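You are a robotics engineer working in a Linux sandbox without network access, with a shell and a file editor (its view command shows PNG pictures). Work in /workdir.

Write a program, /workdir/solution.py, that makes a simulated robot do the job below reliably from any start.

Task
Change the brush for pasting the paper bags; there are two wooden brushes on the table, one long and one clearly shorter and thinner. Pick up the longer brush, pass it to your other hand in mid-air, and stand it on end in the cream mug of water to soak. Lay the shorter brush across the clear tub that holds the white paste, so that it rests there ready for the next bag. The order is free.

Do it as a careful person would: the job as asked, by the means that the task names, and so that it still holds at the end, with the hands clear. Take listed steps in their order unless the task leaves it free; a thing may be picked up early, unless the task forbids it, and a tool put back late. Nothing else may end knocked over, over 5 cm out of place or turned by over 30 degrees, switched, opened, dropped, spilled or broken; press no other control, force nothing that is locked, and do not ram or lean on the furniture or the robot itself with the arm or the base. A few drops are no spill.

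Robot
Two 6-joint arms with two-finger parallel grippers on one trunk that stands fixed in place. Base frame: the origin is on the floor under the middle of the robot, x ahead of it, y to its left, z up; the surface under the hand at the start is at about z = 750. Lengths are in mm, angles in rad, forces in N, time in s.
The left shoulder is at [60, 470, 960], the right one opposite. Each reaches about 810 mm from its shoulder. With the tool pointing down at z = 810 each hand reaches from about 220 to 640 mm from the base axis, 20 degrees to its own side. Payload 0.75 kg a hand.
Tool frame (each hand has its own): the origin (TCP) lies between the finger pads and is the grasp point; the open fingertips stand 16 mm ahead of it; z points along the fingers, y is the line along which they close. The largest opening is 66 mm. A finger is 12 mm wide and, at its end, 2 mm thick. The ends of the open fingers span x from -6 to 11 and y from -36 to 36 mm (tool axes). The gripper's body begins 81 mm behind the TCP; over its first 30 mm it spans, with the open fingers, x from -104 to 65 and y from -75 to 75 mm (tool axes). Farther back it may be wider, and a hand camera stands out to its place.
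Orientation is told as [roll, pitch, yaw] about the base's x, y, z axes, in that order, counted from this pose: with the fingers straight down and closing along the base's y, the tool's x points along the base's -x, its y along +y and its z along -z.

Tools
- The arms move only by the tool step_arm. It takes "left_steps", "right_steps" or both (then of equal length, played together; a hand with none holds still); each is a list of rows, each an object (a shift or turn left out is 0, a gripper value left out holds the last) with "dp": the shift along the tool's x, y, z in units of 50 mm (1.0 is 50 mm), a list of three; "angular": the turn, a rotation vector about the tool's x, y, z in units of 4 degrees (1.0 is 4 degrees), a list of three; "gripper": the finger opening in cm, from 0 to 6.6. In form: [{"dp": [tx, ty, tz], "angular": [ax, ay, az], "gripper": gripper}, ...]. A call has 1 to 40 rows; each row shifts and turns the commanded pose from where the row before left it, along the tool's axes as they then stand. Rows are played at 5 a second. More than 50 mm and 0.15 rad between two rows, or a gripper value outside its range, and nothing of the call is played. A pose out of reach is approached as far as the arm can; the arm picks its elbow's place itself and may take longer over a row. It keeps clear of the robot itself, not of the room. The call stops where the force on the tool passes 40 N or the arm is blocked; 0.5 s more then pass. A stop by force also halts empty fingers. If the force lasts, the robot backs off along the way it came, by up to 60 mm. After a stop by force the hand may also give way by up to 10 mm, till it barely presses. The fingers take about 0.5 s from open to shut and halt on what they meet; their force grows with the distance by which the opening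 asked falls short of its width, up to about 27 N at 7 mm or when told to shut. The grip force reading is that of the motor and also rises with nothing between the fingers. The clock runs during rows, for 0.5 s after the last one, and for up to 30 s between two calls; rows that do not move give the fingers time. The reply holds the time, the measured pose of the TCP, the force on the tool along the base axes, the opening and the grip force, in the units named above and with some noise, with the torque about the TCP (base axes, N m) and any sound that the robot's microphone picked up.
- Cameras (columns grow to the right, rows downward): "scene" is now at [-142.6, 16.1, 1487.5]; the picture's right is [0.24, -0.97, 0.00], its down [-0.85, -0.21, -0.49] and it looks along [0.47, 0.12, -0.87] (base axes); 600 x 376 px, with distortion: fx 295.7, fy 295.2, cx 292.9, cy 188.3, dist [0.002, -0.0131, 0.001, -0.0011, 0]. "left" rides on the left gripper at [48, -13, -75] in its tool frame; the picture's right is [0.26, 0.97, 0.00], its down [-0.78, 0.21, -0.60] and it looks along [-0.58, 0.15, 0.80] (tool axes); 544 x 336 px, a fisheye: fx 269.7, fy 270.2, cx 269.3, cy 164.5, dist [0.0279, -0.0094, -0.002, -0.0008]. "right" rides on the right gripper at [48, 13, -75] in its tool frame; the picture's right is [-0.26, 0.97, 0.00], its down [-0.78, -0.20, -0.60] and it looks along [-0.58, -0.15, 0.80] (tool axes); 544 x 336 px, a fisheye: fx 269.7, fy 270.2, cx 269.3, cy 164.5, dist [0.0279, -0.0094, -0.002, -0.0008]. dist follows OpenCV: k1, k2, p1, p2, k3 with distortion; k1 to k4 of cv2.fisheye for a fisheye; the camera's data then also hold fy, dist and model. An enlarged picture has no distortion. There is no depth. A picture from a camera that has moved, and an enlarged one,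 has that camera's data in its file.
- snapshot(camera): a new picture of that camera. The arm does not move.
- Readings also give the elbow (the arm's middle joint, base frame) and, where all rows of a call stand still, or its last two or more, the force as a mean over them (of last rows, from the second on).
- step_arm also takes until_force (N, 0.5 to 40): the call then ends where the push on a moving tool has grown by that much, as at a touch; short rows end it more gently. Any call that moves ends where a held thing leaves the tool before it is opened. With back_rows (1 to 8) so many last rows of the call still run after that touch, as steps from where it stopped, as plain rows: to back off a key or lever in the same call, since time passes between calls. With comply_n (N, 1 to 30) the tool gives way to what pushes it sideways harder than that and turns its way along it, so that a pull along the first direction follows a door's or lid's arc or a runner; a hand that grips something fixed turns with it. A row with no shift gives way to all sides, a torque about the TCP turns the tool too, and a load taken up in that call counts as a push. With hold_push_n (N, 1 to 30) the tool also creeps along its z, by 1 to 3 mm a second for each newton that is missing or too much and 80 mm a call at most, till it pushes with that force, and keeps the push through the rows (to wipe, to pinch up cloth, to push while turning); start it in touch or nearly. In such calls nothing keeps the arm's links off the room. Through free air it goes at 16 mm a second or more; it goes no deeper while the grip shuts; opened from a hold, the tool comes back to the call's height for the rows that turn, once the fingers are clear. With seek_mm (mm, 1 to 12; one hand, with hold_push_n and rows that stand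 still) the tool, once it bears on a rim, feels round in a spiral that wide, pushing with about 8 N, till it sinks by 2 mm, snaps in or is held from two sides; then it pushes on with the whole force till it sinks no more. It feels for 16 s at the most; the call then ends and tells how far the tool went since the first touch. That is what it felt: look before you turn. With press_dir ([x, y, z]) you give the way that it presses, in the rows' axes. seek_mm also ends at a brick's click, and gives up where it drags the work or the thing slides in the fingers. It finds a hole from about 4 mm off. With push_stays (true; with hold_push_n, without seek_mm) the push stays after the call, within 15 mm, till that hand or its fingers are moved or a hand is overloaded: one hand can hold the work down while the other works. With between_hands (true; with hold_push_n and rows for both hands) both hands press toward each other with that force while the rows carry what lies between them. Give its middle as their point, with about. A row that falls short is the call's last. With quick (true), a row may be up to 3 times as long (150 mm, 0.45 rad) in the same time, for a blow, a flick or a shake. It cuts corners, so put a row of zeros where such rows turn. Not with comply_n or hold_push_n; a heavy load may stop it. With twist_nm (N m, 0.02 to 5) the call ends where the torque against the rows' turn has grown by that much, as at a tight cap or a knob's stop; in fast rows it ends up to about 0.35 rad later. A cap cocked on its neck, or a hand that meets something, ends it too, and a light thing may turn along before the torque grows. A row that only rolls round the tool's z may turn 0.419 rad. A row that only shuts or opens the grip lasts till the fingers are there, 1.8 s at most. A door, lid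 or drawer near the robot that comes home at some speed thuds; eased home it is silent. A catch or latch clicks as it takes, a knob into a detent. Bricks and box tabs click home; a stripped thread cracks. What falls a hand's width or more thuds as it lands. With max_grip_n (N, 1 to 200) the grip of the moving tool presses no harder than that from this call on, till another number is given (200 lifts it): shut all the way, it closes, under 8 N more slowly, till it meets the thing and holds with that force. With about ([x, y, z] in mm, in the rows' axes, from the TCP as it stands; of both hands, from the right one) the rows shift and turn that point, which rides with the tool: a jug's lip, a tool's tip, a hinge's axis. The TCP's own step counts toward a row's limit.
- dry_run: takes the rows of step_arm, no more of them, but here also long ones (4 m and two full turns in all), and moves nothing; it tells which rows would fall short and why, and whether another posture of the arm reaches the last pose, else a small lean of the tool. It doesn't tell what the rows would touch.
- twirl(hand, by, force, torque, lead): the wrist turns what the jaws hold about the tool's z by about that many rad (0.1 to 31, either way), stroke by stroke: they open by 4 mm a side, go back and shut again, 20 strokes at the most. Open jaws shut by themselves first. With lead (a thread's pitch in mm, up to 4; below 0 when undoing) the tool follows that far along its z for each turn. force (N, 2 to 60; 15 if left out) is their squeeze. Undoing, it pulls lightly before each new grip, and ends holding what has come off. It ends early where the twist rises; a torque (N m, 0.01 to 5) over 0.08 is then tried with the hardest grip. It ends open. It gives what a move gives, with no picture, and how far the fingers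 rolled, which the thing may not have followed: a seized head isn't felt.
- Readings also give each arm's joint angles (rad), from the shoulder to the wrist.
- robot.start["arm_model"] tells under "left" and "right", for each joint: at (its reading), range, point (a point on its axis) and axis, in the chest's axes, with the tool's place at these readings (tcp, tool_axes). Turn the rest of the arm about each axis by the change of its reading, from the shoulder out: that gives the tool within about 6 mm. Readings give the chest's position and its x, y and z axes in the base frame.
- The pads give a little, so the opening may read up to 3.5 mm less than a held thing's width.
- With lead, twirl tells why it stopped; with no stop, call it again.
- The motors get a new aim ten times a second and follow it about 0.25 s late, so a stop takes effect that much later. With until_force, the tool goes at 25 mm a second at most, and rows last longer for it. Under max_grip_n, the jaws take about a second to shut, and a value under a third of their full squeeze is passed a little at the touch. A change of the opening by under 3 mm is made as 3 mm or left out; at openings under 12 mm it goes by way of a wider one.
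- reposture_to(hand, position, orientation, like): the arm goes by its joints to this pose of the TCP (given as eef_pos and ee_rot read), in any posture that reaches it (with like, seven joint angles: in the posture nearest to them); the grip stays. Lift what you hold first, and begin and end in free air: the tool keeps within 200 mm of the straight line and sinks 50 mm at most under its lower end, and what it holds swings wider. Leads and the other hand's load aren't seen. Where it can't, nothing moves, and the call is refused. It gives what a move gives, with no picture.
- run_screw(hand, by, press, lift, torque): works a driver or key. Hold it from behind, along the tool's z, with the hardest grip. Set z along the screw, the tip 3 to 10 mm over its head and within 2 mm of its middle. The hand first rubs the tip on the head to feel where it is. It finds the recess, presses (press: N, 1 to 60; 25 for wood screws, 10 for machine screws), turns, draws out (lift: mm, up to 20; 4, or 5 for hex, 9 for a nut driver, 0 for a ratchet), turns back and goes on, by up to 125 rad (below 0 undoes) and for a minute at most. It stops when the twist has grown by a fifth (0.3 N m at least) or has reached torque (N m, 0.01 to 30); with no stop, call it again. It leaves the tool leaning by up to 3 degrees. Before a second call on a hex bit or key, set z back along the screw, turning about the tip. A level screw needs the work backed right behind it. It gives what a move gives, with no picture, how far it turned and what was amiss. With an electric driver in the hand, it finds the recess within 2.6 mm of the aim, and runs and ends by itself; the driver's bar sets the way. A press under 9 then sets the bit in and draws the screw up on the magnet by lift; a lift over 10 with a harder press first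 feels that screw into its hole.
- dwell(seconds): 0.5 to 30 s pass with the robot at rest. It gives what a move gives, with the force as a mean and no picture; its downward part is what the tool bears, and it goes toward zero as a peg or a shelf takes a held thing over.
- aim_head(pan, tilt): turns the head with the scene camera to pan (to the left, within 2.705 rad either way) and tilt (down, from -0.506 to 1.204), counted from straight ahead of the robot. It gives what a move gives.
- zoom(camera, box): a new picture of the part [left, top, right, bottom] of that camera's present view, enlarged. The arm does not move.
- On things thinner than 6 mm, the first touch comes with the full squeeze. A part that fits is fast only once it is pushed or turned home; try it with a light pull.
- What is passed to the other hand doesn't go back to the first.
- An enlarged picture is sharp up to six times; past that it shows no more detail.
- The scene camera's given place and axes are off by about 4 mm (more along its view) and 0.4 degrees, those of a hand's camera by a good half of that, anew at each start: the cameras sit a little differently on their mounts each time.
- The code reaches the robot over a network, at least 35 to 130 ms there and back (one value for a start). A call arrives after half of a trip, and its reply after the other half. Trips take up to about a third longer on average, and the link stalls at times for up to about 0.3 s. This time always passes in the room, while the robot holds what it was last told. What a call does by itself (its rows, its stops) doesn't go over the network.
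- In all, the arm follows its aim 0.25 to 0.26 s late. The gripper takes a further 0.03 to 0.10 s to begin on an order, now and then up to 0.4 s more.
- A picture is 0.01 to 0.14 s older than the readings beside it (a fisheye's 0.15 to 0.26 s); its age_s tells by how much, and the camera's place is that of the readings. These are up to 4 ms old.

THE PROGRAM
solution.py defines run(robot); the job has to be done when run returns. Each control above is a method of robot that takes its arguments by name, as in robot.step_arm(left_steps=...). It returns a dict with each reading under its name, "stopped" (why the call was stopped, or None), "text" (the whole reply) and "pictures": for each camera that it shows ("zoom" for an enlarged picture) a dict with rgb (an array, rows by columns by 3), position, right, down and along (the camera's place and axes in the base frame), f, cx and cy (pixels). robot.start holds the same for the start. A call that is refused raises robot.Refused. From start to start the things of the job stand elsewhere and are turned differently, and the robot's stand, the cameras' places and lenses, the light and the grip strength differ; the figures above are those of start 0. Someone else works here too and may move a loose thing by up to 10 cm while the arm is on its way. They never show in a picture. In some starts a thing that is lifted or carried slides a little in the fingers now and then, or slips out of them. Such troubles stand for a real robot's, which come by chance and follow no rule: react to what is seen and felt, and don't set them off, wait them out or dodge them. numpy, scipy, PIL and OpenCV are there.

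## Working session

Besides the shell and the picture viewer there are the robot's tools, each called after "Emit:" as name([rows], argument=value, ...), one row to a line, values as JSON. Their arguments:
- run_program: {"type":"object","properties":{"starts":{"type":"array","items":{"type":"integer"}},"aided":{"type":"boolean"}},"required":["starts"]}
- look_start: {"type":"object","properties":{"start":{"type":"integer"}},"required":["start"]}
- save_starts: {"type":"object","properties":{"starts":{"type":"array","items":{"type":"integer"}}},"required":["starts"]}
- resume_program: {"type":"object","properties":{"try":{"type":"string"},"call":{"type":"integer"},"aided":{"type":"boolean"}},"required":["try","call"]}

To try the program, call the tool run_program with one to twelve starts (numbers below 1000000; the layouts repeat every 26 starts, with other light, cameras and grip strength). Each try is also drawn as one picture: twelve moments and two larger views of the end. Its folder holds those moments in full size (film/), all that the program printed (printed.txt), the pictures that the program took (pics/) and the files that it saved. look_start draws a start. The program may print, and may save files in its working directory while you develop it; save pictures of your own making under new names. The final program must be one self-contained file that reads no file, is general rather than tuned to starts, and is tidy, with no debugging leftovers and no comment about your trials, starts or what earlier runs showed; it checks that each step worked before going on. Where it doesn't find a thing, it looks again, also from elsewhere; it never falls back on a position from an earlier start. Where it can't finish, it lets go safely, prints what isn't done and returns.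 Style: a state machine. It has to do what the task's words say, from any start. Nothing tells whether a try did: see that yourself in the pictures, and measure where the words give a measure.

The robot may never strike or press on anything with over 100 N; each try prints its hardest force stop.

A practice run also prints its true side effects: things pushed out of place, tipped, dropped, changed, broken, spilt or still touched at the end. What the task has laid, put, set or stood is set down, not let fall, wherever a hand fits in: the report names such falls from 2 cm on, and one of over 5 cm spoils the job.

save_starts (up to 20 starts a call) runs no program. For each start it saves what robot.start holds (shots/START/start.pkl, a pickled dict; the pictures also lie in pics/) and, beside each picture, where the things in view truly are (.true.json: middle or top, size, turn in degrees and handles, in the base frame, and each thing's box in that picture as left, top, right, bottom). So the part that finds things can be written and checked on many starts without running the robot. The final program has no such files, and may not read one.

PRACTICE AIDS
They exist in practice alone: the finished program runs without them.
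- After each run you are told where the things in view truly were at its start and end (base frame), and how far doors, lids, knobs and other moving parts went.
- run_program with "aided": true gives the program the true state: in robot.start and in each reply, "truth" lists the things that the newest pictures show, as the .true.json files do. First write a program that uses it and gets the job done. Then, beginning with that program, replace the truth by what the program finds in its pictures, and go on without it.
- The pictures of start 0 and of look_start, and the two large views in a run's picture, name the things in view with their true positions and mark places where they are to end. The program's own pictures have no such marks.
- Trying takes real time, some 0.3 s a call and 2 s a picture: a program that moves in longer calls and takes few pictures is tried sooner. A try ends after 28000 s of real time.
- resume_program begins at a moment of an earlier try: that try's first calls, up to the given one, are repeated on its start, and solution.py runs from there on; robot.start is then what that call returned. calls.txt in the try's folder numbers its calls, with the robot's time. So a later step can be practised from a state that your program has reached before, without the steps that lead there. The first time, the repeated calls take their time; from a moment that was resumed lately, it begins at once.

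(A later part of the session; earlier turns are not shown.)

View /workdir/dev/v.png

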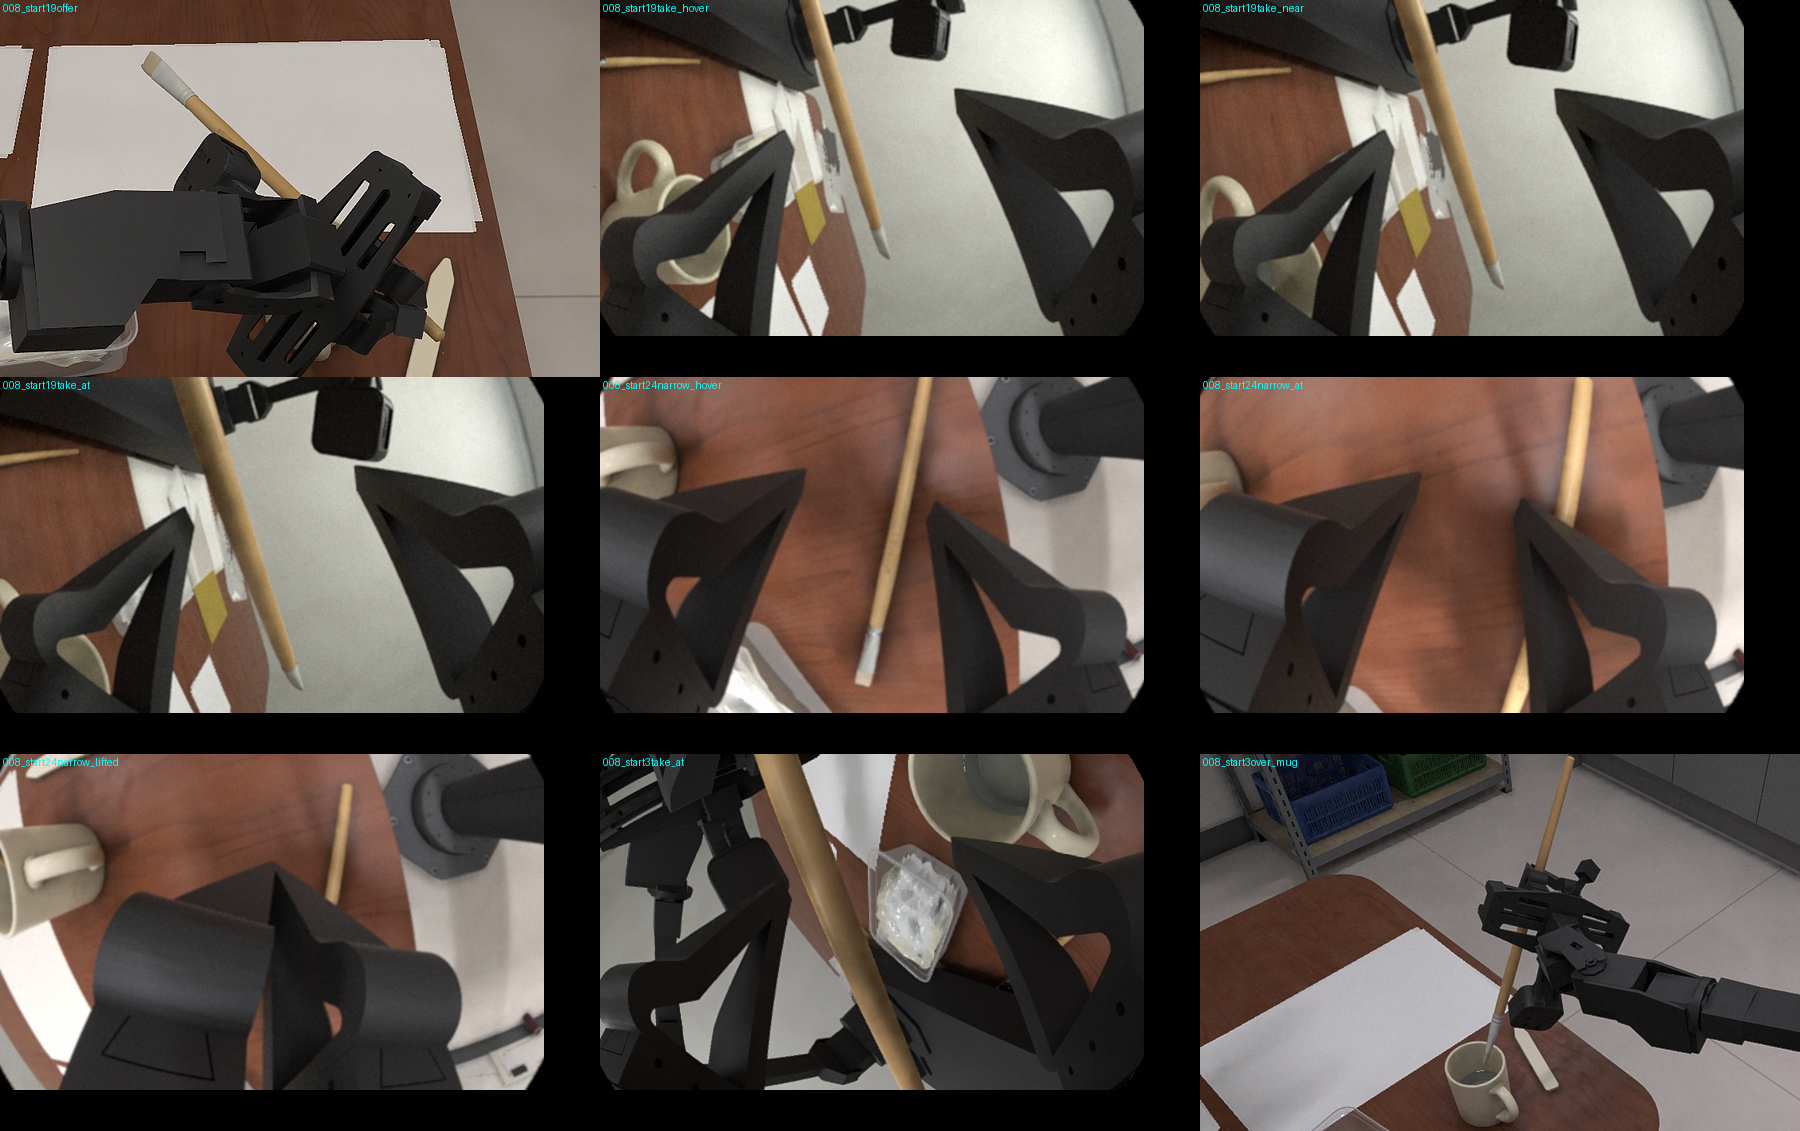

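```bash
cd /workdir && ls . src dev runs && wc -l src/* && cat src/a_base.py
```

```text
.:
dev
pics
runs
shots
solution.py
src
start0

dev:
kin0.py
lib.py
list.py
m0.png
m18.png
m9.png
mont.py
plantest.py
tags.py
v.png

runs:
003_start0
004_start0
005_start12
006_start12
007_start0
008_start12
008_start15
008_start19
008_start24
008_start3
008_start9

src:
a_base.py
c_plan.py
d_rig.py
e_aided.py
x_dbg.py
  277 src/a_base.py
  191 src/c_plan.py
   55 src/d_rig.py
  146 src/e_aided.py
   17 src/x_dbg.py
  686 total
"""Change the pasting brush.

The long brush is picked up, passed to the other hand and stood in the mug; the
narrow one is laid across the paste tub. Lengths are in mm, angles in rad, and
poses are 4 x 4 matrices in the base frame (most functions take stacks of them).
"""
from dataclasses import dataclass

import cv2
import numpy as np
from scipy import ndimage
from scipy.optimize import least_squares
from scipy.spatial.transform import Rotation

X, Y, Z = np.eye(3)
DEG = np.pi / 180
HANDS = ("left", "right")
OTHER = {"left": "right", "right": "left"}

# The things of the job.
TABLE = 750.0
MUG_RIM, MUG_FLOOR = TABLE + 95, TABLE + 7
MUG_RADIUS, MUG_BORE, MUG_HANDLE = 39.0, 35.0, 78.0
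TUB_RIM, PASTE_TOP = TABLE + 56, TABLE + 46
TUB_HALF, TUB_CORNER = np.array([89.0, 60.0]), 16.0


@dataclass(frozen=True)
class Kind:
    """A brush. Its frame has the origin at the butt and x towards the bristles."""
    name: str
    length: float
    wood: float
    balance: float
    diameters: tuple  # of the wooden handle, at equal steps from the butt to the ferrule

    def radius(self, s):
        steps = np.linspace(0, self.wood, len(self.diameters))
        return np.interp(s, steps, self.diameters) / 2


LONG = Kind("long brush", 341.0, 280.0, 190.0, (7.6, 8.8, 10.0, 11.2, 12.2, 11.8))
NARROW = Kind("narrow brush", 248.0, 185.0, 135.0, (6.2, 7.0, 7.9, 8.8, 9.5, 8.8))

# The robot.
SHOULDER = {"left": np.array([60.0, 470.0, 960.0]), "right": np.array([60.0, -470.0, 960.0])}
UPPER_ARM, FOREARM, WRIST_TO_TCP, ELBOW_OFFSET = 305.9, 300.0, 200.0, 0.1974
JOINT_LOW = np.array([-2.0, -1.5, 0.5, -2.85, 0.25, -2.9])
JOINT_HIGH = np.array([2.0, 1.17, 2.9, 2.85, 2.05, 2.9])
PLATE_FRONT, PLATE_BOTTOM, PLATE_TOP = 175.0, 790.0, 831.0
FINGERTIP, WIDE_OPEN = 16.0, 66.0
TOOL_DOWN = np.diag([-1.0, 1.0, -1.0])


class Trouble(Exception):
    """A step did not work out."""


# ---------------------------------------------------------------- geometry

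def unit(v):
    return v / np.maximum(np.linalg.norm(v, axis=-1, keepdims=True), 1e-9)


def dot(a, b):
    return np.sum(a * b, axis=-1)


def heading(angle):
    return np.stack([np.cos(angle), np.sin(angle), np.zeros_like(angle)], axis=-1)


def scaled(amount, v):
    return np.asarray(amount, float)[..., None] * v


def pose_of(rotation, origin):
    origin = np.asarray(origin, float)
    pose = np.zeros(np.broadcast_shapes(rotation.shape[:-2], origin.shape[:-1]) + (4, 4))
    pose[..., :3, :3], pose[..., :3, 3], pose[..., 3, 3] = rotation, origin, 1
    return pose


def shift(offset):
    return pose_of(np.eye(3), offset)


def turn(axis, angle):
    angle = np.asarray(angle, float)[..., None, None]
    skew = np.cross(np.eye(3), axis)
    return pose_of(np.eye(3) + np.sin(angle) * skew + (1 - np.cos(angle)) * skew @ skew, np.zeros(3))


def frame(origin, x, z_hint=-Z):
    """The pose with this x axis whose z axis is nearest to z_hint."""
    x = unit(x)
    y = unit(np.cross(z_hint, x))
    return pose_of(np.stack(np.broadcast_arrays(x, y, np.cross(x, y)), axis=-1), origin)


def inverse(pose):
    rotation = np.swapaxes(pose[..., :3, :3], -1, -2)
    return pose_of(rotation, -(rotation @ pose[..., :3, 3:])[..., 0])


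def place(pose):
    return pose[..., :3, 3]


def axis_of(pose, index=0):
    return pose[..., :3, index]


def along(brush, s):
    """The point of a brush at s from its butt."""
    return place(brush) + scaled(s, axis_of(brush))


def carry(pose, points):
    return points @ np.swapaxes(pose[..., :3, :3], -1, -2) + place(pose)[..., None, :]


def twist(a, b):
    """The rotation vector from pose a to pose b, in a's axes."""
    return Rotation.from_matrix(a[:3, :3].T @ b[:3, :3]).as_rotvec()


def gap(a, b):
    return np.linalg.norm(place(a) - place(b), axis=-1)


def between(a, b, shares):
    """Poses on the straight way from a to b."""
    rotations = a[:3, :3] @ Rotation.from_rotvec(scaled(shares, twist(a, b))).as_matrix()
    return pose_of(rotations, place(a) + scaled(shares, place(b) - place(a)))


def combinations(*options):
    return [grid.ravel() for grid in np.meshgrid(*options, indexing="ij")]


# ---------------------------------------------------------------- arm model

def solve_joints(hand, pose):
    """The joint angles for a pose of the TCP, with the elbow up and the wrist bent forward."""
    wrist = place(pose) - WRIST_TO_TCP * axis_of(pose, 2) - SHOULDER[hand]
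    waist = np.arctan2(wrist[..., 1], wrist[..., 0])
    cosine = (dot(wrist, wrist) - UPPER_ARM ** 2 - FOREARM ** 2) / (2 * UPPER_ARM * FOREARM)
    bend = np.arccos(np.clip(cosine, -1, 1))
    upper = (np.arctan2(np.hypot(wrist[..., 0], wrist[..., 1]), wrist[..., 2])
             - np.arctan2(FOREARM * np.sin(bend), UPPER_ARM + FOREARM * np.cos(bend)))
    rest = turn(Y, -upper - bend) @ turn(Z, -waist) @ pose
    return np.stack([waist, upper - ELBOW_OFFSET, bend + ELBOW_OFFSET,
                     np.arctan2(rest[..., 1, 2], rest[..., 0, 2]),
                     np.arccos(np.clip(rest[..., 2, 2], -1, 1)),
                     np.arctan2(rest[..., 2, 1], -rest[..., 2, 0])], axis=-1)


def links(hand, joints):
    """The elbow, the wrist and the TCP's pose at these joint angles."""
    q = np.moveaxis(joints, -1, 0)
    upper = shift(SHOULDER[hand]) @ turn(Z, q[0]) @ turn(Y, q[1] + ELBOW_OFFSET)
    elbow = upper @ shift(UPPER_ARM * Z) @ turn(Y, q[2] - ELBOW_OFFSET)
    wrist = elbow @ shift(FOREARM * Z) @ turn(Z, q[3]) @ turn(Y, q[4]) @ turn(Z, q[5])
    return place(elbow), place(wrist), wrist @ shift(WRIST_TO_TCP * Z)


def strain(joints):
    """A cost that grows towards the joints' limits, the stretched arm and the straight wrist."""
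    room = np.minimum(joints - JOINT_LOW, JOINT_HIGH - joints)
    cost = np.sum(np.clip(1 - room / np.array([0.3, 0.2, 0.35, 0.4, 0.35, 0.35]), 0, None) ** 2, -1)
    return np.where(room.min(-1) < 0, np.inf, 3 * cost)


FINGER_BALLS = np.array([[2, 1, 3, 7], [-3, 4, -13, 8], [7, 4, -13, 8], [-10, 7, -30, 10],
                         [14, 7, -30, 10], [-15, 8, -52, 11], [18, 8, -52, 11]], float)
BODY_BALLS = np.array([[x, y, -86, 15] for x in (-15, 15) for y in (-62, -31, 0, 31, 62)]
                      + [[-82, 0, -95, 30], [-45, 0, -100, 20], [50, 0, -76, 20],
                         [-10, 0, -120, 32], [0, 0, -160, 35]], float)


def tool_balls(opening):
    """Balls (x, y, z, radius) that fill the gripper, in the tool frame."""
    finger = FINGER_BALLS + [0, opening / 2, 0, 0]
    return np.concatenate([finger, finger * [1, -1, 1, 1], BODY_BALLS])


def brush_balls(kind, brush):
    points = carry(brush, scaled(np.linspace(0, kind.length, 20), X))
    return np.concatenate([points, np.full(points.shape[:-1] + (1,), 5.0)], axis=-1)


def arm_balls(hand, joints, tool):
    """Balls that fill the arm and what is given in its tool frame, in the base frame."""
    elbow, wrist, tcp = links(hand, joints)
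    elbow, wrist = elbow[..., None, :], wrist[..., None, :]
    shares = np.linspace(0, 1, 7)[:, None]
    points = np.concatenate([carry(tcp, tool[..., :3]), wrist + shares * (elbow - wrist),
                             elbow + shares[1:3] * (SHOULDER[hand] - elbow)], axis=-2)
    radii = np.concatenate([np.broadcast_to(tool[..., 3], points.shape[:-2] + tool.shape[-2:-1]),
                            np.full(points.shape[:-2] + (9,), 45.0)], axis=-1)
    return np.concatenate([points, radii[..., None]], axis=-1)


# ---------------------------------------------------------------- obstacles
# An obstacle is a function that gives the distance of points from it.

def outside(*excess):
    excess = np.stack(excess, axis=-1)
    return np.linalg.norm(np.maximum(excess, 0), axis=-1) + np.minimum(excess.max(-1), 0)


def table_top(points):
    return points[..., 2] - TABLE


def base_plate(points):
    height = np.maximum(points[..., 2] - PLATE_TOP, PLATE_BOTTOM - points[..., 2])
    return outside(points[..., 0] - PLATE_FRONT, height)


def post(centre, radius, top):
    return lambda p: outside(np.linalg.norm(p[..., :2] - centre[:2], axis=-1) - radius, p[..., 2] - top)


def heap(balls):
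    return lambda p: np.min([np.linalg.norm(p - ball[:3], axis=-1) - ball[3] for ball in balls], axis=0)


def rod(kind, brush):
    def distance(points):
        s = np.clip(dot(points - place(brush), axis_of(brush)), 0, kind.length)
        return np.linalg.norm(points - along(brush, s), axis=-1) - 6
    return distance


def beyond_rim(tub, points):
    """How far points lie outside the tub's outline, seen from above."""
    x, y = np.moveaxis(np.abs((points - place(tub)) @ tub[:3, :2]) - TUB_HALF + TUB_CORNER, -1, 0)
    return outside(x, y) - TUB_CORNER


def tub_body(tub):
    return lambda points: outside(beyond_rim(tub, points), points[..., 2] - TUB_RIM)


def mug_body(mug):
    """The mug's frame stands on the middle of its rim, with x towards the handle."""
    return [post(place(mug), MUG_RADIUS + 2, MUG_RIM),
            post(along(mug, 58), MUG_HANDLE - 58, MUG_RIM - 8)]


FIXTURES = [table_top, base_plate] + [post(SHOULDER[hand], radius, top) for hand in HANDS
                                      for radius, top in ((112, 865), (70, 1000))]


def clearances(balls, obstacles):
    return np.stack([np.min(obstacle(balls[..., :3]) - balls[..., 3], axis=-1)
                     for obstacle in obstacles], axis=-1)


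def crowding(balls, obstacles, wanted=20.0):
    """A cost that grows as the balls come near an obstacle, and is infinite within one."""
    room = clearances(balls, obstacles)
    cost = np.sum(np.clip(1 - room / wanted, 0, None) ** 2, axis=-1)
    return np.where(room.min(-1) < 0, np.inf, 3 * cost)


def awkwardness(hand, poses, tool, obstacles, wanted=20.0):
    """The cost of each of a stack of poses; tool holds the same balls for all, or a set for each."""
    joints = solve_joints(hand, poses)
    cost = strain(joints)
    free = np.isfinite(cost)
    balls = arm_balls(hand, joints[free], tool if tool.ndim == 2 else tool[free])
    cost[free] += crowding(balls, obstacles, wanted)
    return cost
```

```bash
cd /workdir && cat src/c_plan.py src/d_rig.py src/x_dbg.py
```

```text
# ---------------------------------------------------------------- planning
# A grip is the pose of a brush in the tool frame.

PICK_OPENING, RELEASE_OPENING = 38.0, 24.0
HOVER = 65.0
GRIP_SPACING = 70.0
LEAN = 28 * DEG


@dataclass
class Plan:
    hand: str
    pose: np.ndarray
    grip: np.ndarray
    cost: float


def make_grip(s, side, slant, depth):
    """The brush crosses the fingers at s, depth ahead of the TCP, its bristles towards side * x."""
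    direction = scaled(side * np.cos(slant), X) + scaled(np.sin(slant), Z)
    return frame(scaled(depth, Z) - scaled(s, direction), direction, Z)


def held_at(grip):
    """How far from its butt the fingers hold a brush."""
    return -grip[..., 0, 3] / grip[..., 0, 0]


def backed_off(poses, distance=HOVER):
    return poses @ shift(-distance * Z)


def raised(poses, height):
    return shift(height * Z) @ poses


def cheapest(hand, poses, grips, costs):
    best = np.argmin(costs)
    return Plan(hand, poses[best], np.broadcast_to(grips, poses.shape)[best], costs[best])


def lies_on_table(kind, brush):
    return along(brush, kind.wood / 2)[2] < TABLE + 20


def pick_options(hand, kind, brush, obstacles, best_at, span):
    """Poses, grips and costs for taking a lying brush within span, best at best_at from its butt."""
    s, side, slant, roll = combinations(np.arange(span[0], span[1] + 1, 10.0), (-1, 1),
                                        np.arange(-30, 31, 15) * DEG, np.arange(-60, 61, 4) * DEG)
    height = along(brush, s)[:, 2] - TABLE
    grips = make_grip(s, side, slant, np.clip(FINGERTIP - height + 6 * (height > 15), 0, FINGERTIP))
    poses = frame(place(brush), axis_of(brush)) @ turn(X, roll) @ inverse(grips)
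    tool = tool_balls(PICK_OPENING)
    obstacles = [lambda points: table_top(points) + 12] + obstacles[1:]
    costs = (awkwardness(hand, poses, tool, obstacles, 12.0)
             + awkwardness(hand, backed_off(poses), tool, obstacles, 12.0) / 2
             + (roll / np.where(height < 15, 13 * DEG, 30 * DEG)) ** 2 + (slant / (25 * DEG)) ** 2
             + ((s - best_at) / 30) ** 2 + 0.7 * (side > 0))
    return poses, grips, costs


def plan_pick(hand, kind, brush, obstacles, best_at, span):
    return cheapest(hand, *pick_options(hand, kind, brush, obstacles, best_at, span))


def receiving_grip(grip):
    s = held_at(grip)
    return make_grip(s + GRIP_SPACING if s < 115 else min(s - GRIP_SPACING, 110), -1, 0.0, -3.0)


def plan_meeting(giver, grip, joints, spot, obstacles):
    """Where the giver offers the long brush, near spot, and where the other hand takes it."""
    taker, taken = OTHER[giver], receiving_grip(grip)
    x, y, z, yaw, roll = combinations(np.arange(320, 521, 40), np.arange(-160, 161, 40), (TABLE + 180, TABLE + 215),
                                      np.r_[-45:46:15, 135:226:15] * DEG, np.arange(45, 86, 20) * DEG)
    direction = heading(yaw)
    brush = frame(np.stack([x, y, z], -1) - held_at(taken) * direction, direction)
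    inward = np.sign(direction[:, 0]) * (-1 if giver == "left" else 1)
    offer = brush @ turn(X, inward * roll) @ inverse(grip)
    take = brush @ turn(X, inward * (roll - 135 * DEG)) @ inverse(taken)
    tool = tool_balls(WIDE_OPEN)
    costs = crowding(brush_balls(LONG, brush), obstacles, 50.0)
    for hand, poses in ((giver, offer), (taker, take)):
        costs += awkwardness(hand, poses, tool, obstacles, 35.0) + strain(solve_joints(hand, backed_off(poses, 90)))
    costs += (dot(*[along(brush, LONG.balance)[:, :2] - spot[:2]] * 2) / 150 ** 2 + (z - TABLE) / 100
              + np.linalg.norm(solve_joints(giver, offer) - joints, axis=-1) / 2)
    return cheapest(giver, offer, grip, costs), cheapest(taker, take, taken, costs)


def in_mug(mug, towards, lean):
    """The long brush with its bristles on the mug's floor, leaning evenly across the middle."""
    direction = -np.sin(lean) * towards - np.cos(lean) * Z
    tip = place(mug) + (MUG_RIM - MUG_FLOOR) * (-Z - np.tan(lean) / 2 * towards)
    return frame(tip - LONG.length * direction, direction, towards)


def over_mug(brush, mug, height):
    """The brush moved so that its bristles are this high over the middle of the mug."""
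    return shift(place(mug) + height * Z - along(brush, LONG.length)) @ brush


def blocked_view(balls, eye, targets):
    """The share of the targets that the balls hide from the eye."""
    rays = unit(targets - eye)
    offsets = balls[..., None, :3] - eye
    miss = np.linalg.norm(np.cross(offsets, rays[..., None, :, :]), axis=-1)
    nearer = np.linalg.norm(offsets, axis=-1) < np.linalg.norm(targets - eye, axis=-1)[..., None, :]
    return np.any((miss < balls[..., None, 3] + 6) & nearer, axis=-2).mean(-1)


def plan_stand(hand, grip, mug, obstacles, eye, joints=None, keep_free=None):
    """The pose that leans the long brush in the mug, out of the way of the balls keep_free."""
    towards, roll = combinations(np.arange(0, 360, 15) * DEG, np.arange(0, 360, 10) * DEG)
    brush = in_mug(mug, heading(towards), LEAN)
    hovering = over_mug(brush, mug, 35)
    poses, above = [b @ turn(X, roll) @ inverse(grip) for b in (brush, hovering)]
    tool = tool_balls(WIDE_OPEN)
    costs = (awkwardness(hand, poses, tool, obstacles, 30.0) + awkwardness(hand, above, tool, obstacles)
             + awkwardness(hand, backed_off(poses, 80), tool, obstacles, 30.0) / 2)
    free = np.isfinite(costs)
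    targets = np.concatenate([carry(hovering[free], scaled(np.linspace(170, LONG.length, 6), X)),
                              np.broadcast_to(place(mug), (free.sum(), 2, 3))], axis=1)
    costs[free] += 10 * blocked_view(arm_balls(hand, solve_joints(hand, above[free]), tool), eye, targets)
    foreshortening = dot(axis_of(brush), unit(place(mug) - eye))
    costs += 30 * (foreshortening - foreshortening.clip(0.55, 0.8)) ** 2 * 5
    costs += 6 * np.clip(axis_of(poses, 2)[:, 2], 0, None) ** 2
    if joints is not None:
        costs += np.linalg.norm(solve_joints(hand, above) - joints, axis=-1) / 2
    if keep_free is not None:
        resting = brush_balls(LONG, in_mug(mug, heading(towards), LEAN + 6 * DEG))
        costs += 10 * np.clip(1 - clearances(resting, [heap(keep_free)])[:, 0] / 110, 0, None) ** 2
    return cheapest(hand, poses, grip, costs)


def plan_lay(hand, grip, tub, obstacles):
    """The pose that lays the narrow brush across the tub."""
    yaw, flip, roll, aside = combinations(np.arange(-45, 46, 15) * DEG, (-90 * DEG, 90 * DEG),
                                          np.arange(-45, 46, 7.5) * DEG, (-20.0, 0.0, 20.0))
    direction = axis_of(tub @ turn(Z, yaw + flip))
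    middle = along(tub, aside * (np.abs(yaw) < 20 * DEG)) + NARROW.radius(NARROW.balance) * Z
    poses = frame(middle - NARROW.balance * direction, direction) @ turn(X, roll) @ inverse(grip)
    tool = tool_balls(RELEASE_OPENING)
    costs = (awkwardness(hand, poses, tool, obstacles) + awkwardness(hand, raised(poses, HOVER), tool, obstacles)
             + (yaw / (40 * DEG)) ** 2 + (roll / (25 * DEG)) ** 2 + (aside / 30) ** 2)
    return cheapest(hand, poses, grip, costs)


def plan_narrow(brush, tub, obstacles, hands=HANDS):
    """The pick of the narrow brush that also suits laying it down, and that laying."""
    best = None
    for hand in hands:
        poses, grips, costs = pick_options(hand, NARROW, brush, obstacles[hand] + [tub_body(tub)],
                                           NARROW.balance, (85, 175))
        for side in (-1, 1):
            pick = cheapest(hand, poses, grips, np.where(grips[:, 0, 0] * side > 0, costs, np.inf))
            lay = plan_lay(hand, pick.grip, tub, obstacles[hand])
            if best is None or pick.cost + lay.cost < best[0].cost + best[1].cost:
                best = pick, lay
    return best


def plan_route(hand, start, goal, tool, obstacles):
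    """Poses on a free way from start to goal, or None. Joints move evenly between waypoints."""
    first, last = solve_joints(hand, start), solve_joints(hand, goal)
    ends = clearances(arm_balls(hand, np.array([first, last]), tool), obstacles)
    needed = np.minimum(ends.min(0) - 2, 25)
    lifts = [[solve_joints(hand, raised(pose, height)) for height in (0, 50, 110)] for pose in (start, goal)]
    detours = [[a, b] for a in lifts[0] for b in lifts[1]]
    random = np.random.default_rng(0)
    spread = np.array([0.4, 0.4, 0.4, 0.6, 0.4, 0.8])
    for _ in range(150):
        via = np.clip((first + last) / 2 + spread * random.normal(size=6), JOINT_LOW, JOINT_HIGH)
        detours.append([lifts[0][random.integers(3)], via, lifts[1][random.integers(3)]])
    best, best_cost = None, np.inf
    for detour in detours:
        waypoints = np.array([first] + detour + [last])
        steps = np.linalg.norm(np.diff(waypoints, axis=0) * [2, 2, 1.5, 0.7, 1, 0.7], axis=1)
        if steps.sum() >= best_cost:
            continue
        marks = np.r_[0, np.cumsum(steps)]
        samples = np.linspace(0, marks[-1], int(marks[-1] / 0.04) + 2)
        joints = np.stack([np.interp(samples, marks, q) for q in waypoints.T], axis=-1)
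        if np.any(joints < np.minimum(JOINT_LOW, first) - 1e-6) or np.any(joints > np.maximum(JOINT_HIGH, first) + 1e-6):
            continue
        room = clearances(arm_balls(hand, joints, tool), obstacles).min(0)
        cost = steps.sum() + np.sum(np.clip(np.minimum(ends.min(0), 50) - room, 0, None)) / 25
        if np.all(room >= needed) and cost < best_cost:
            best, best_cost = joints, cost
    return None if best is None else links(hand, best)[2]


# ---------------------------------------------------------------- motion

class Rig:
    """Moves the arms. The joints are soft, so every move starts from the measured pose."""

    def __init__(self, robot):
        self.robot, self.reading = robot, robot.start

    def pose(self, hand):
        rotation = Rotation.from_euler("xyz", self.reading[hand + "_ee_rot"]).as_matrix()
        return pose_of(rotation @ TOOL_DOWN, self.reading[hand + "_eef_pos"])

    def joints(self, hand):
        return solve_joints(hand, self.pose(hand))

    def opening(self, hand):
        return self.reading[hand + "_width"]

    def play(self, hand, rows, **options):
        self.reading = self.robot.step_arm(**{hand + "_steps": rows}, **options)
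        dbg_move(self, hand, rows)  #DBG
        if self.reading["stopped"]:
            raise Trouble(f"the {hand} arm stopped: {self.reading['stopped']}")

    def set_opening(self, hand, opening):
        self.play(hand, [{"gripper": opening / 10}, {}])

    def follow(self, hand, poses, pace):
        """Go through the poses, gently at both ends, by at most pace mm a row."""
        sizes = [max(gap(a, b), 280 * np.linalg.norm(twist(a, b))) for a, b in zip(poses, poses[1:])]
        marks = np.r_[0, np.cumsum(sizes)]
        count = int(marks[-1] / pace) + 3
        if count > 39 and len(poses) > 2:
            self.follow(hand, poses[:len(poses) // 2 + 1], pace)
            return self.follow(hand, poses[len(poses) // 2:], pace)
        count = min(count, 39)
        speeds = np.minimum(np.minimum(np.arange(count), np.arange(count)[::-1]) + 1, 3)
        indices = np.interp(np.r_[0, np.cumsum(speeds)] / speeds.sum() * marks[-1], marks, np.arange(len(poses)))
        stops = [between(poses[i], poses[i + 1], np.array([index - i]))[0]
                 for index, i in zip(indices, np.minimum(indices.astype(int), len(poses) - 2))]
        self.play(hand, [{"dp": list(place(inverse(a) @ b) / 50), "angular": list(twist(a, b) / (4 * DEG))}
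                         for a, b in zip(stops, stops[1:])] + [{}])

    def move(self, hand, goal, pace=20.0):
        self.follow(hand, [self.pose(hand), goal], pace)

    def settle(self, hand, goal, tolerance=3.0, tries=3):
        """Correct the pose until it is read within the tolerance."""
        for _ in range(tries):
            pose = self.pose(hand)
            if gap(pose, goal) < tolerance and np.linalg.norm(twist(pose, goal)) < 0.6 * DEG * tolerance:
                return
            self.move(hand, goal, 15.0)


import pickle as _pk, time as _time, builtins as _bi
np.set_printoptions(precision=1, suppress=True, linewidth=200)
_LOG = []
_OUT = open('dbg.txt', 'w')
def dbg(*a):
    _bi.print(*a, file=_OUT, flush=True)
def dbg_move(rig, hand, rows):
    r = rig.reading
    dbg(f"   t{r['time']:.0f} {hand[0]} n{len(rows)} p{place(rig.pose(hand))} q{np.round(np.degrees(rig.joints(hand))).astype(int)} F{np.round(r[hand+'_ft_force']).astype(int)} w{r[hand+'_width']} g{r[hand+'_grasp_force']}", r['stopped'] or '', *[f'{k}: {v}' for k, v in r.items() if 'sound' in k or 'hear' in k])
    if r['stopped']: dbg('   TEXT', r['text'][:300].replace('\n', ' | '))
def dbg_pic(tag, reply, **kw):
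    _LOG.append(dict(tag=tag, truth=[t for t in reply.get('truth', []) if 'yaw' in t], **kw))
    _pk.dump(_LOG, open('log.pkl', 'wb'))
def dbg_brush(b, kind):
    u = axis_of(b)
    return f"mid{along(b, kind.length/2)} yaw{np.degrees(np.arctan2(u[1],u[0])):.1f} el{np.degrees(np.arcsin(u[2])):.1f}"
```

```bash
cd /workdir && cat src/e_aided.py dev/lib.py dev/tags.py dev/mont.py; nproc; free -g
```

```text
class Camera:
    def __init__(self, picture):
        self.data, self.rgb = picture, picture["rgb"]
        self.eye = np.asarray(picture["position"], float)
        self.axes = np.array([picture["right"], picture["down"], picture["along"]], float)
        self.focal = np.array([picture["f"], picture.get("fy", picture["f"])])
        self.centre = np.array([picture["cx"], picture["cy"]])
    def pixels(self, points):
        local = (points - self.eye) @ self.axes.T
        return local[..., :2] / local[..., 2:] * self.focal + self.centre

class Job:
    def __init__(s, robot):
        s.robot=robot; s.rig=Rig(robot); s.T={}; s.note(robot.start)
        s.held={}; s.standing=None
    def note(s,r):
        for t in r.get('truth',[]): s.T[t['name']]=t
    def show(s,n):
        t=s.T[n]; dbg('  TRUE',n,t['centre'],t['yaw'],t['tilt'],t['foot_top_z'])
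    def zoom(s,tag,pts,**kw):
        px=s.scene.pixels(np.array(pts)); lo,hi=px.min(0)-8,px.max(0)+8
        c=(lo+hi)/2;h=np.maximum((hi-lo)/2,[50,31.3]);h=np.array([1,.626])*max(h[0],h[1]/.626)
        box=np.r_[np.maximum(c-h,0),np.minimum(c+h,[600,376])]
        r=s.robot.zoom(camera='scene',box=[int(v) for v in box]); s.note(r); dbg_pic(tag,r,reading={k:v for k,v in s.rig.reading.items() if k not in('pictures','truth','text')},**kw)
    def snap(s,tag,hand,**kw):
        r=s.robot.snapshot(camera=hand); s.note(r); dbg_pic(tag,r,hand=hand,reading={k:v for k,v in s.rig.reading.items() if k not in('pictures','truth','text')},**kw); return r
    def world(s):
        T=s.T
        def br(n,k):
            u=heading(np.array(T[n]['yaw']*DEG)); return frame(np.array(T[n]['centre'])-u*k.length/2,u)
        u=heading(np.array(T['mug']['yaw']*DEG)); c=np.array(T['mug']['centre'])-19*u; c[2]=MUG_RIM
        t=np.array(T['paste tub']['centre']); t[2]=TUB_RIM
        s.long=br('paste brush',LONG); s.mug=frame(c,u,Z); s.tub=frame(t,heading(np.array(T['paste tub']['yaw']*DEG)),Z)
        if 'narrow brush' in T: s.narrow=br('narrow brush',NARROW)
    def tool(s,hand):
        b=tool_balls(s.rig.opening(hand))
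        return np.concatenate([b,brush_balls(*s.held[hand])]) if hand in s.held else b
    def obs(s,tub=True):
        return FIXTURES+mug_body(s.mug)+([tub_body(s.tub)] if tub else [])+([rod(LONG,s.standing)] if s.standing is not None else [])
    def travel(s,hand,goal,obs=None):
        o=OTHER[hand]
        obs=(s.obs() if obs is None else obs)+[heap(arm_balls(o,s.rig.joints(o),s.tool(o)))]
        route=plan_route(hand,s.rig.pose(hand),goal,s.tool(hand),obs)
        if route is None: raise Trouble('no route')
        s.rig.follow(hand,route,28.0 if hand in s.held else 38.0)
    def park(s,hand,obs=None):
        s.travel(hand,pose_of(TOOL_DOWN,SHOULDER[hand]+[280,0,120]),obs)
    def pick(s,plan,kind,brush,tag):
        rig,h=s.rig,plan.hand
        rig.set_opening(h,PICK_OPENING+12)
        s.travel(h,backed_off(plan.pose,HOVER+20)); rig.move(h,backed_off(plan.pose)); rig.settle(h,backed_off(plan.pose),5)
        s.snap(tag+'_hover',h,prior=brush)
        rig.set_opening(h,PICK_OPENING)
        rig.move(h,backed_off(plan.pose,28)); rig.settle(h,backed_off(plan.pose,28))
        s.snap(tag+'_near',h,prior=brush)
        goal=raised(plan.pose,-6 if kind is NARROW else 0)
        rig.move(h,goal,10); dbg('  at grasp err',place(rig.pose(h))-place(plan.pose))
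        s.snap(tag+'_at',h,prior=brush)
        rig.set_opening(h,0); s.held[h]=(kind,plan.grip)
        up=raised(plan.pose,22); rig.move(h,up,10); rig.settle(h,up,8)
        out=max(0,PLATE_FRONT+25-brush_balls(kind,brush)[:,0].min())
        if out: up=shift(out*X)@up; rig.move(h,up,15)
        rig.move(h,raised(up,60),15)
        s.snap(tag+'_lifted',h,prior=rig.pose(h)@plan.grip)
        s.show('paste brush' if kind is LONG else 'narrow brush'); dbg('  believed',dbg_brush(rig.pose(h)@plan.grip,kind))
        if rig.opening(h)<2: raise Trouble('empty')
    def run(s):
        rig=s.rig
        for h in HANDS: s.mug=shift([2000,0,0]); s.park(h,FIXTURES+[lambda p:p[...,2]-MUG_RIM])
        rig.reading=s.robot.aim_head(pan=0,tilt=0.95)
        s.scene=Camera(s.snap('scene','scene')['pictures']['scene'])
        for y in(-260,0,260): s.zoom('tile',[[x,y+dy,z] for x,z in((200,750),(700,830)) for dy in(-250,250)])
        s.world()
        s.zoom('long',brush_balls(LONG,s.long)[:,:3],prior=s.long); s.zoom('narrow',brush_balls(NARROW,s.narrow)[:,:3],prior=s.narrow)
        s.zoom('mug',place(s.mug)+np.array([[0,90,20],[0,-90,-110]]))
        obs=s.obs()
        picks=[plan_pick(h,LONG,s.long,obs,45,(30,200)) for h in HANDS]
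        st=[plan_stand(OTHER[p.hand],receiving_grip(p.grip),s.mug,obs,s.scene.eye) for p in picks]
        p=picks[int(np.argmin([a.cost+b.cost for a,b in zip(picks,st)]))]
        g,t=p.hand,OTHER[p.hand]
        dbg('PICK',g); s.pick(p,LONG,s.long,'long')
        offer,take=plan_meeting(g,p.grip,rig.joints(g),(place(s.tub)+place(s.mug))/2,obs)
        dbg('OFFER'); s.travel(g,offer.pose); rig.settle(g,offer.pose,5)
        b=rig.pose(g)@p.grip
        s.zoom('offer',brush_balls(LONG,b)[:,:3],prior=b); s.show('paste brush'); dbg('  believed',dbg_brush(b,LONG))
        goal=b@inverse(offer.pose@p.grip)@take.pose
        s.travel(t,backed_off(goal,90)); rig.move(t,backed_off(goal,70)); rig.settle(t,backed_off(goal,70),4)
        s.snap('take_hover',t,prior=rig.pose(g)@p.grip)
        rig.move(t,backed_off(goal,28)); rig.settle(t,backed_off(goal,28))
        s.snap('take_near',t,prior=rig.pose(g)@p.grip)
        rig.move(t,goal,10); rig.settle(t,goal)
        s.snap('take_at',t,prior=rig.pose(g)@p.grip)
        rig.set_opening(t,0)
        if rig.opening(t)<2: raise Trouble('empty')
        rig.set_opening(g,45); del s.held[g]; s.held[t]=(LONG,take.grip)
        rig.move(g,backed_off(rig.pose(g),90)); rig.set_opening(g,66); s.park(g)
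        b=rig.pose(t)@take.grip
        s.zoom('taken',brush_balls(LONG,b)[:,:3],prior=b); s.show('paste brush'); dbg('  believed',dbg_brush(b,LONG))
        s.world()
        pn,ln=plan_narrow(s.narrow,s.tub,{h:s.obs(False) for h in HANDS})
        kf=np.concatenate([arm_balls(pn.hand,solve_joints(pn.hand,q),tool_balls(66)) for q in(pn.pose,ln.pose,raised(pn.pose,110),raised(ln.pose,70))])
        S=plan_stand(t,take.grip,s.mug,s.obs(),s.scene.eye,rig.joints(t),kf)
        final=S.pose@take.grip
        above=over_mug(final,s.mug,35)@inverse(take.grip)
        dbg('STAND'); s.travel(t,raised(above,25)); rig.move(t,above); rig.settle(t,above)
        b=rig.pose(t)@take.grip
        s.zoom('over_mug',np.r_[brush_balls(LONG,b)[:,:3],place(s.mug)+np.array([[0,60,20],[0,-60,-110]])],prior=b); s.show('paste brush'); dbg('  believed',dbg_brush(b,LONG))
        tb=s.T['paste brush']; a=tb['yaw']*DEG; e=-np.arcsin(min(1,(tb['foot_top_z'][1]-tb['foot_top_z'][0]-5)/341))
        u=np.cos(e)*heading(np.array(a))+np.sin(e)*Z
        if u[:2]@axis_of(b)[:2]<0: u[:2]*=-1
        tip=np.array(tb['centre'])+u*LONG.length/2; err=tip-along(b,LONG.length); dbg('  tip error',err, 'angle',np.degrees(np.arccos(u@axis_of(b))))
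        if np.linalg.norm(err)>45: raise Trouble('far off')
        fix=shift(-err)
        goal=fix@over_mug(final,s.mug,15)@inverse(take.grip); rig.move(t,goal); rig.settle(t,goal)
        goal=fix@over_mug(final,s.mug,-8)@inverse(take.grip); rig.move(t,goal,10)
        goal=raised(fix@S.pose,3); rig.move(t,goal,10); rig.settle(t,goal,4,1)
        b=rig.pose(t)@take.grip
        s.zoom('in_mug',np.r_[brush_balls(LONG,b)[:,:3],place(s.mug)+np.array([[0,60,20],[0,-60,-110]])],prior=b); s.show('paste brush'); s.show('mug')
        rig.play(t,[{'gripper':1.6},{},{'gripper':2.4},{'gripper':3.2},{'gripper':4.0},{'gripper':5.0},{'gripper':6.6},{},{}]); del s.held[t]
        rig.move(t,backed_off(rig.pose(t),85),12)
        s.standing=in_mug(s.mug,-unit(axis_of(final)*[1,1,0]),34*DEG)
        s.park(t)
        s.zoom('stood',np.r_[brush_balls(LONG,s.standing)[:,:3],place(s.mug)+np.array([[0,60,20],[0,-60,-110]])],prior=s.standing); s.show('paste brush'); s.show('mug')
        s.zoom('tub',place(s.tub)+np.array([[-110,130,-56],[110,-130,0],[-110,-130,-56],[110,130,0]]))
        s.zoom('narrow2',brush_balls(NARROW,s.narrow)[:,:3],prior=s.narrow)
        s.world()
        pn,ln=plan_narrow(s.narrow,s.tub,{h:s.obs(False) for h in HANDS}); h=pn.hand
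        dbg('NARROW',h); s.pick(pn,NARROW,s.narrow,'narrow')
        s.travel(h,raised(ln.pose,HOVER+20)); rig.move(h,raised(ln.pose,HOVER)); rig.settle(h,raised(ln.pose,HOVER),4)
        b=rig.pose(h)@pn.grip
        s.zoom('over_tub',np.r_[brush_balls(NARROW,b)[:,:3],place(s.tub)+np.array([[-110,130,-56],[110,-130,0],[-110,-130,-56],[110,130,0]])],prior=b); s.show('narrow brush'); dbg('  believed',dbg_brush(b,NARROW))
        rig.move(h,raised(ln.pose,15)); rig.settle(h,raised(ln.pose,15))
        rig.move(h,raised(ln.pose,-5),5); dbg('  at lay err',place(rig.pose(h))-place(ln.pose))
        s.zoom('on_tub',np.r_[brush_balls(NARROW,b)[:,:3],place(s.tub)+np.array([[-110,130,-56],[110,-130,0],[-110,-130,-56],[110,130,0]])],prior=b); s.show('narrow brush')
        rig.play(h,[{'gripper':1.6},{},{'gripper':2.4},{},{}]); del s.held[h]
        rig.move(h,raised(rig.pose(h),70),12); s.park(h)
        s.zoom('laid',np.r_[brush_balls(NARROW,b)[:,:3],place(s.tub)+np.array([[-110,130,-56],[110,-130,0],[-110,-130,-56],[110,130,0]])],prior=ln.pose@pn.grip); s.show('narrow brush');s.show('paste tub')

def run(robot):
    j=Job(robot)
    try: j.run()
    except Trouble as e:
        print('TROUBLE',e); dbg('TROUBLE',e)
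        robot.dwell(seconds=2)
        j.zoom('trouble',[[x,dy,z] for x,z in((200,750),(700,830)) for dy in(-350,350)]); j.show('paste brush'); j.show('narrow brush')
import numpy as np, json, cv2, pickle, glob, os, sys
from PIL import Image
sys.path.insert(0,'/workdir/dev')
from mont import mont
def load(path):
    d=json.load(open(path[:-4]+'.json'))
    for k in('position','right','down','along','dist'):
        if k in d: d[k]=np.array(d[k],float)
    d['rgb']=np.array(Image.open(path).convert('RGB'))
    return d
def proj(c,P):
    P=np.atleast_2d(P)-c['position']
    x,y,z=P@c['right'],P@c['down'],P@c['along']
    m=c.get('model')
    if m=='fisheye':
        r=np.hypot(x,y)+1e-9; t=np.arctan2(r,z);k=c['dist']
        s=t*(1+k[0]*t**2+k[1]*t**4+k[2]*t**6+k[3]*t**8)/r
        u,v=x*s,y*s
    else:
        u,v=x/z,y/z
        if m=='radial':
            k1,k2,p1,p2,k3=c['dist'];r2=u*u+v*v;s=1+k1*r2+k2*r2**2+k3*r2**3
            u,v=u*s+2*p1*u*v+p2*(r2+2*u*u),v*s+p1*(r2+2*v*v)+2*p2*u*v
    return np.stack([u*c['f']+c['cx'],v*c.get('fy',c['f'])+c['cy']],1)
def outlines(things):
    out=[]
    for t in things:
        if 'yaw' not in t: continue
        c=np.array(t['centre']);a=np.radians(t['yaw']);u=np.array([np.cos(a),np.sin(a),0]);v=np.array([-u[1],u[0],0])
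        if 'brush' in t['name']: out.append(c+np.linspace(-.5,.5,30)[:,None]*t['size'][0]*u)
        if t['name']=='mug':
            b=np.linspace(0,6.29,40)[:,None]; out.append(c-19*u+[0,0,48]+39*(np.cos(b)*u+np.sin(b)*v))
        if t['name']=='paste tub':
            k=[c+[0,0,28]+89*i*u+60*j*v for i,j in((1,1),(1,-1),(-1,-1),(-1,1),(1,1))]
            out.append(np.concatenate([np.linspace(k[i],k[i+1],10) for i in range(4)]))
    return out
def draw(im,c,lines,col=(0,255,0)):
    for L in lines:
        p=proj(c,L)
        if np.abs(p).max()<1e4: cv2.polylines(im,[np.int32(p*16)],False,col,1,cv2.LINE_AA,4)
    return im
def truth(s): return json.load(open(f'/workdir/shots/{s%26}/pics/000_scene.true.json'))['things']
from lib import *
def pics(run):
    log=pickle.load(open(run+'/log.pkl','rb'))
    fs=[f for f in sorted(glob.glob(run+'/pics/*.png')) if not os.path.basename(f).startswith('000_')]
    assert len(fs)==len(log),(run,len(fs),len(log))
    for f,l in zip(fs,log): l['file']=f
    return log
def tagged(run,*tags): return [l for l in pics(run) if l['tag'] in tags]
import sys
from PIL import Image, ImageDraw
def mont(files,out,cols=3,scale=1.0,labels=None):
    ims=[Image.open(f).convert('RGB') if isinstance(f,str) else Image.fromarray(f) for f in files]
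    ims=[i.resize((int(i.width*scale),int(i.height*scale)),Image.LANCZOS) if scale!=1 else i for i in ims]
    w=max(i.width for i in ims);h=max(i.height for i in ims)
    W=Image.new('RGB',(w*cols,h*((len(ims)+cols-1)//cols)))
    for k,i in enumerate(ims):
        W.paste(i,(w*(k%cols),h*(k//cols)))
        lab=labels[k] if labels else ('/'.join(files[k].split('/')[-3:]) if isinstance(files[k],str) else str(k))
        ImageDraw.Draw(W).text((w*(k%cols)+3,h*(k//cols)+2),lab,fill=(0,255,255))
    W.save(out)
if __name__=='__main__':
    mont(sys.argv[4:],sys.argv[1],int(sys.argv[2]),float(sys.argv[3]))
2
               total        used        free      shared  buff/cache   available
Mem:               3           0           3           0           0           3
Swap:              0           0           0
```

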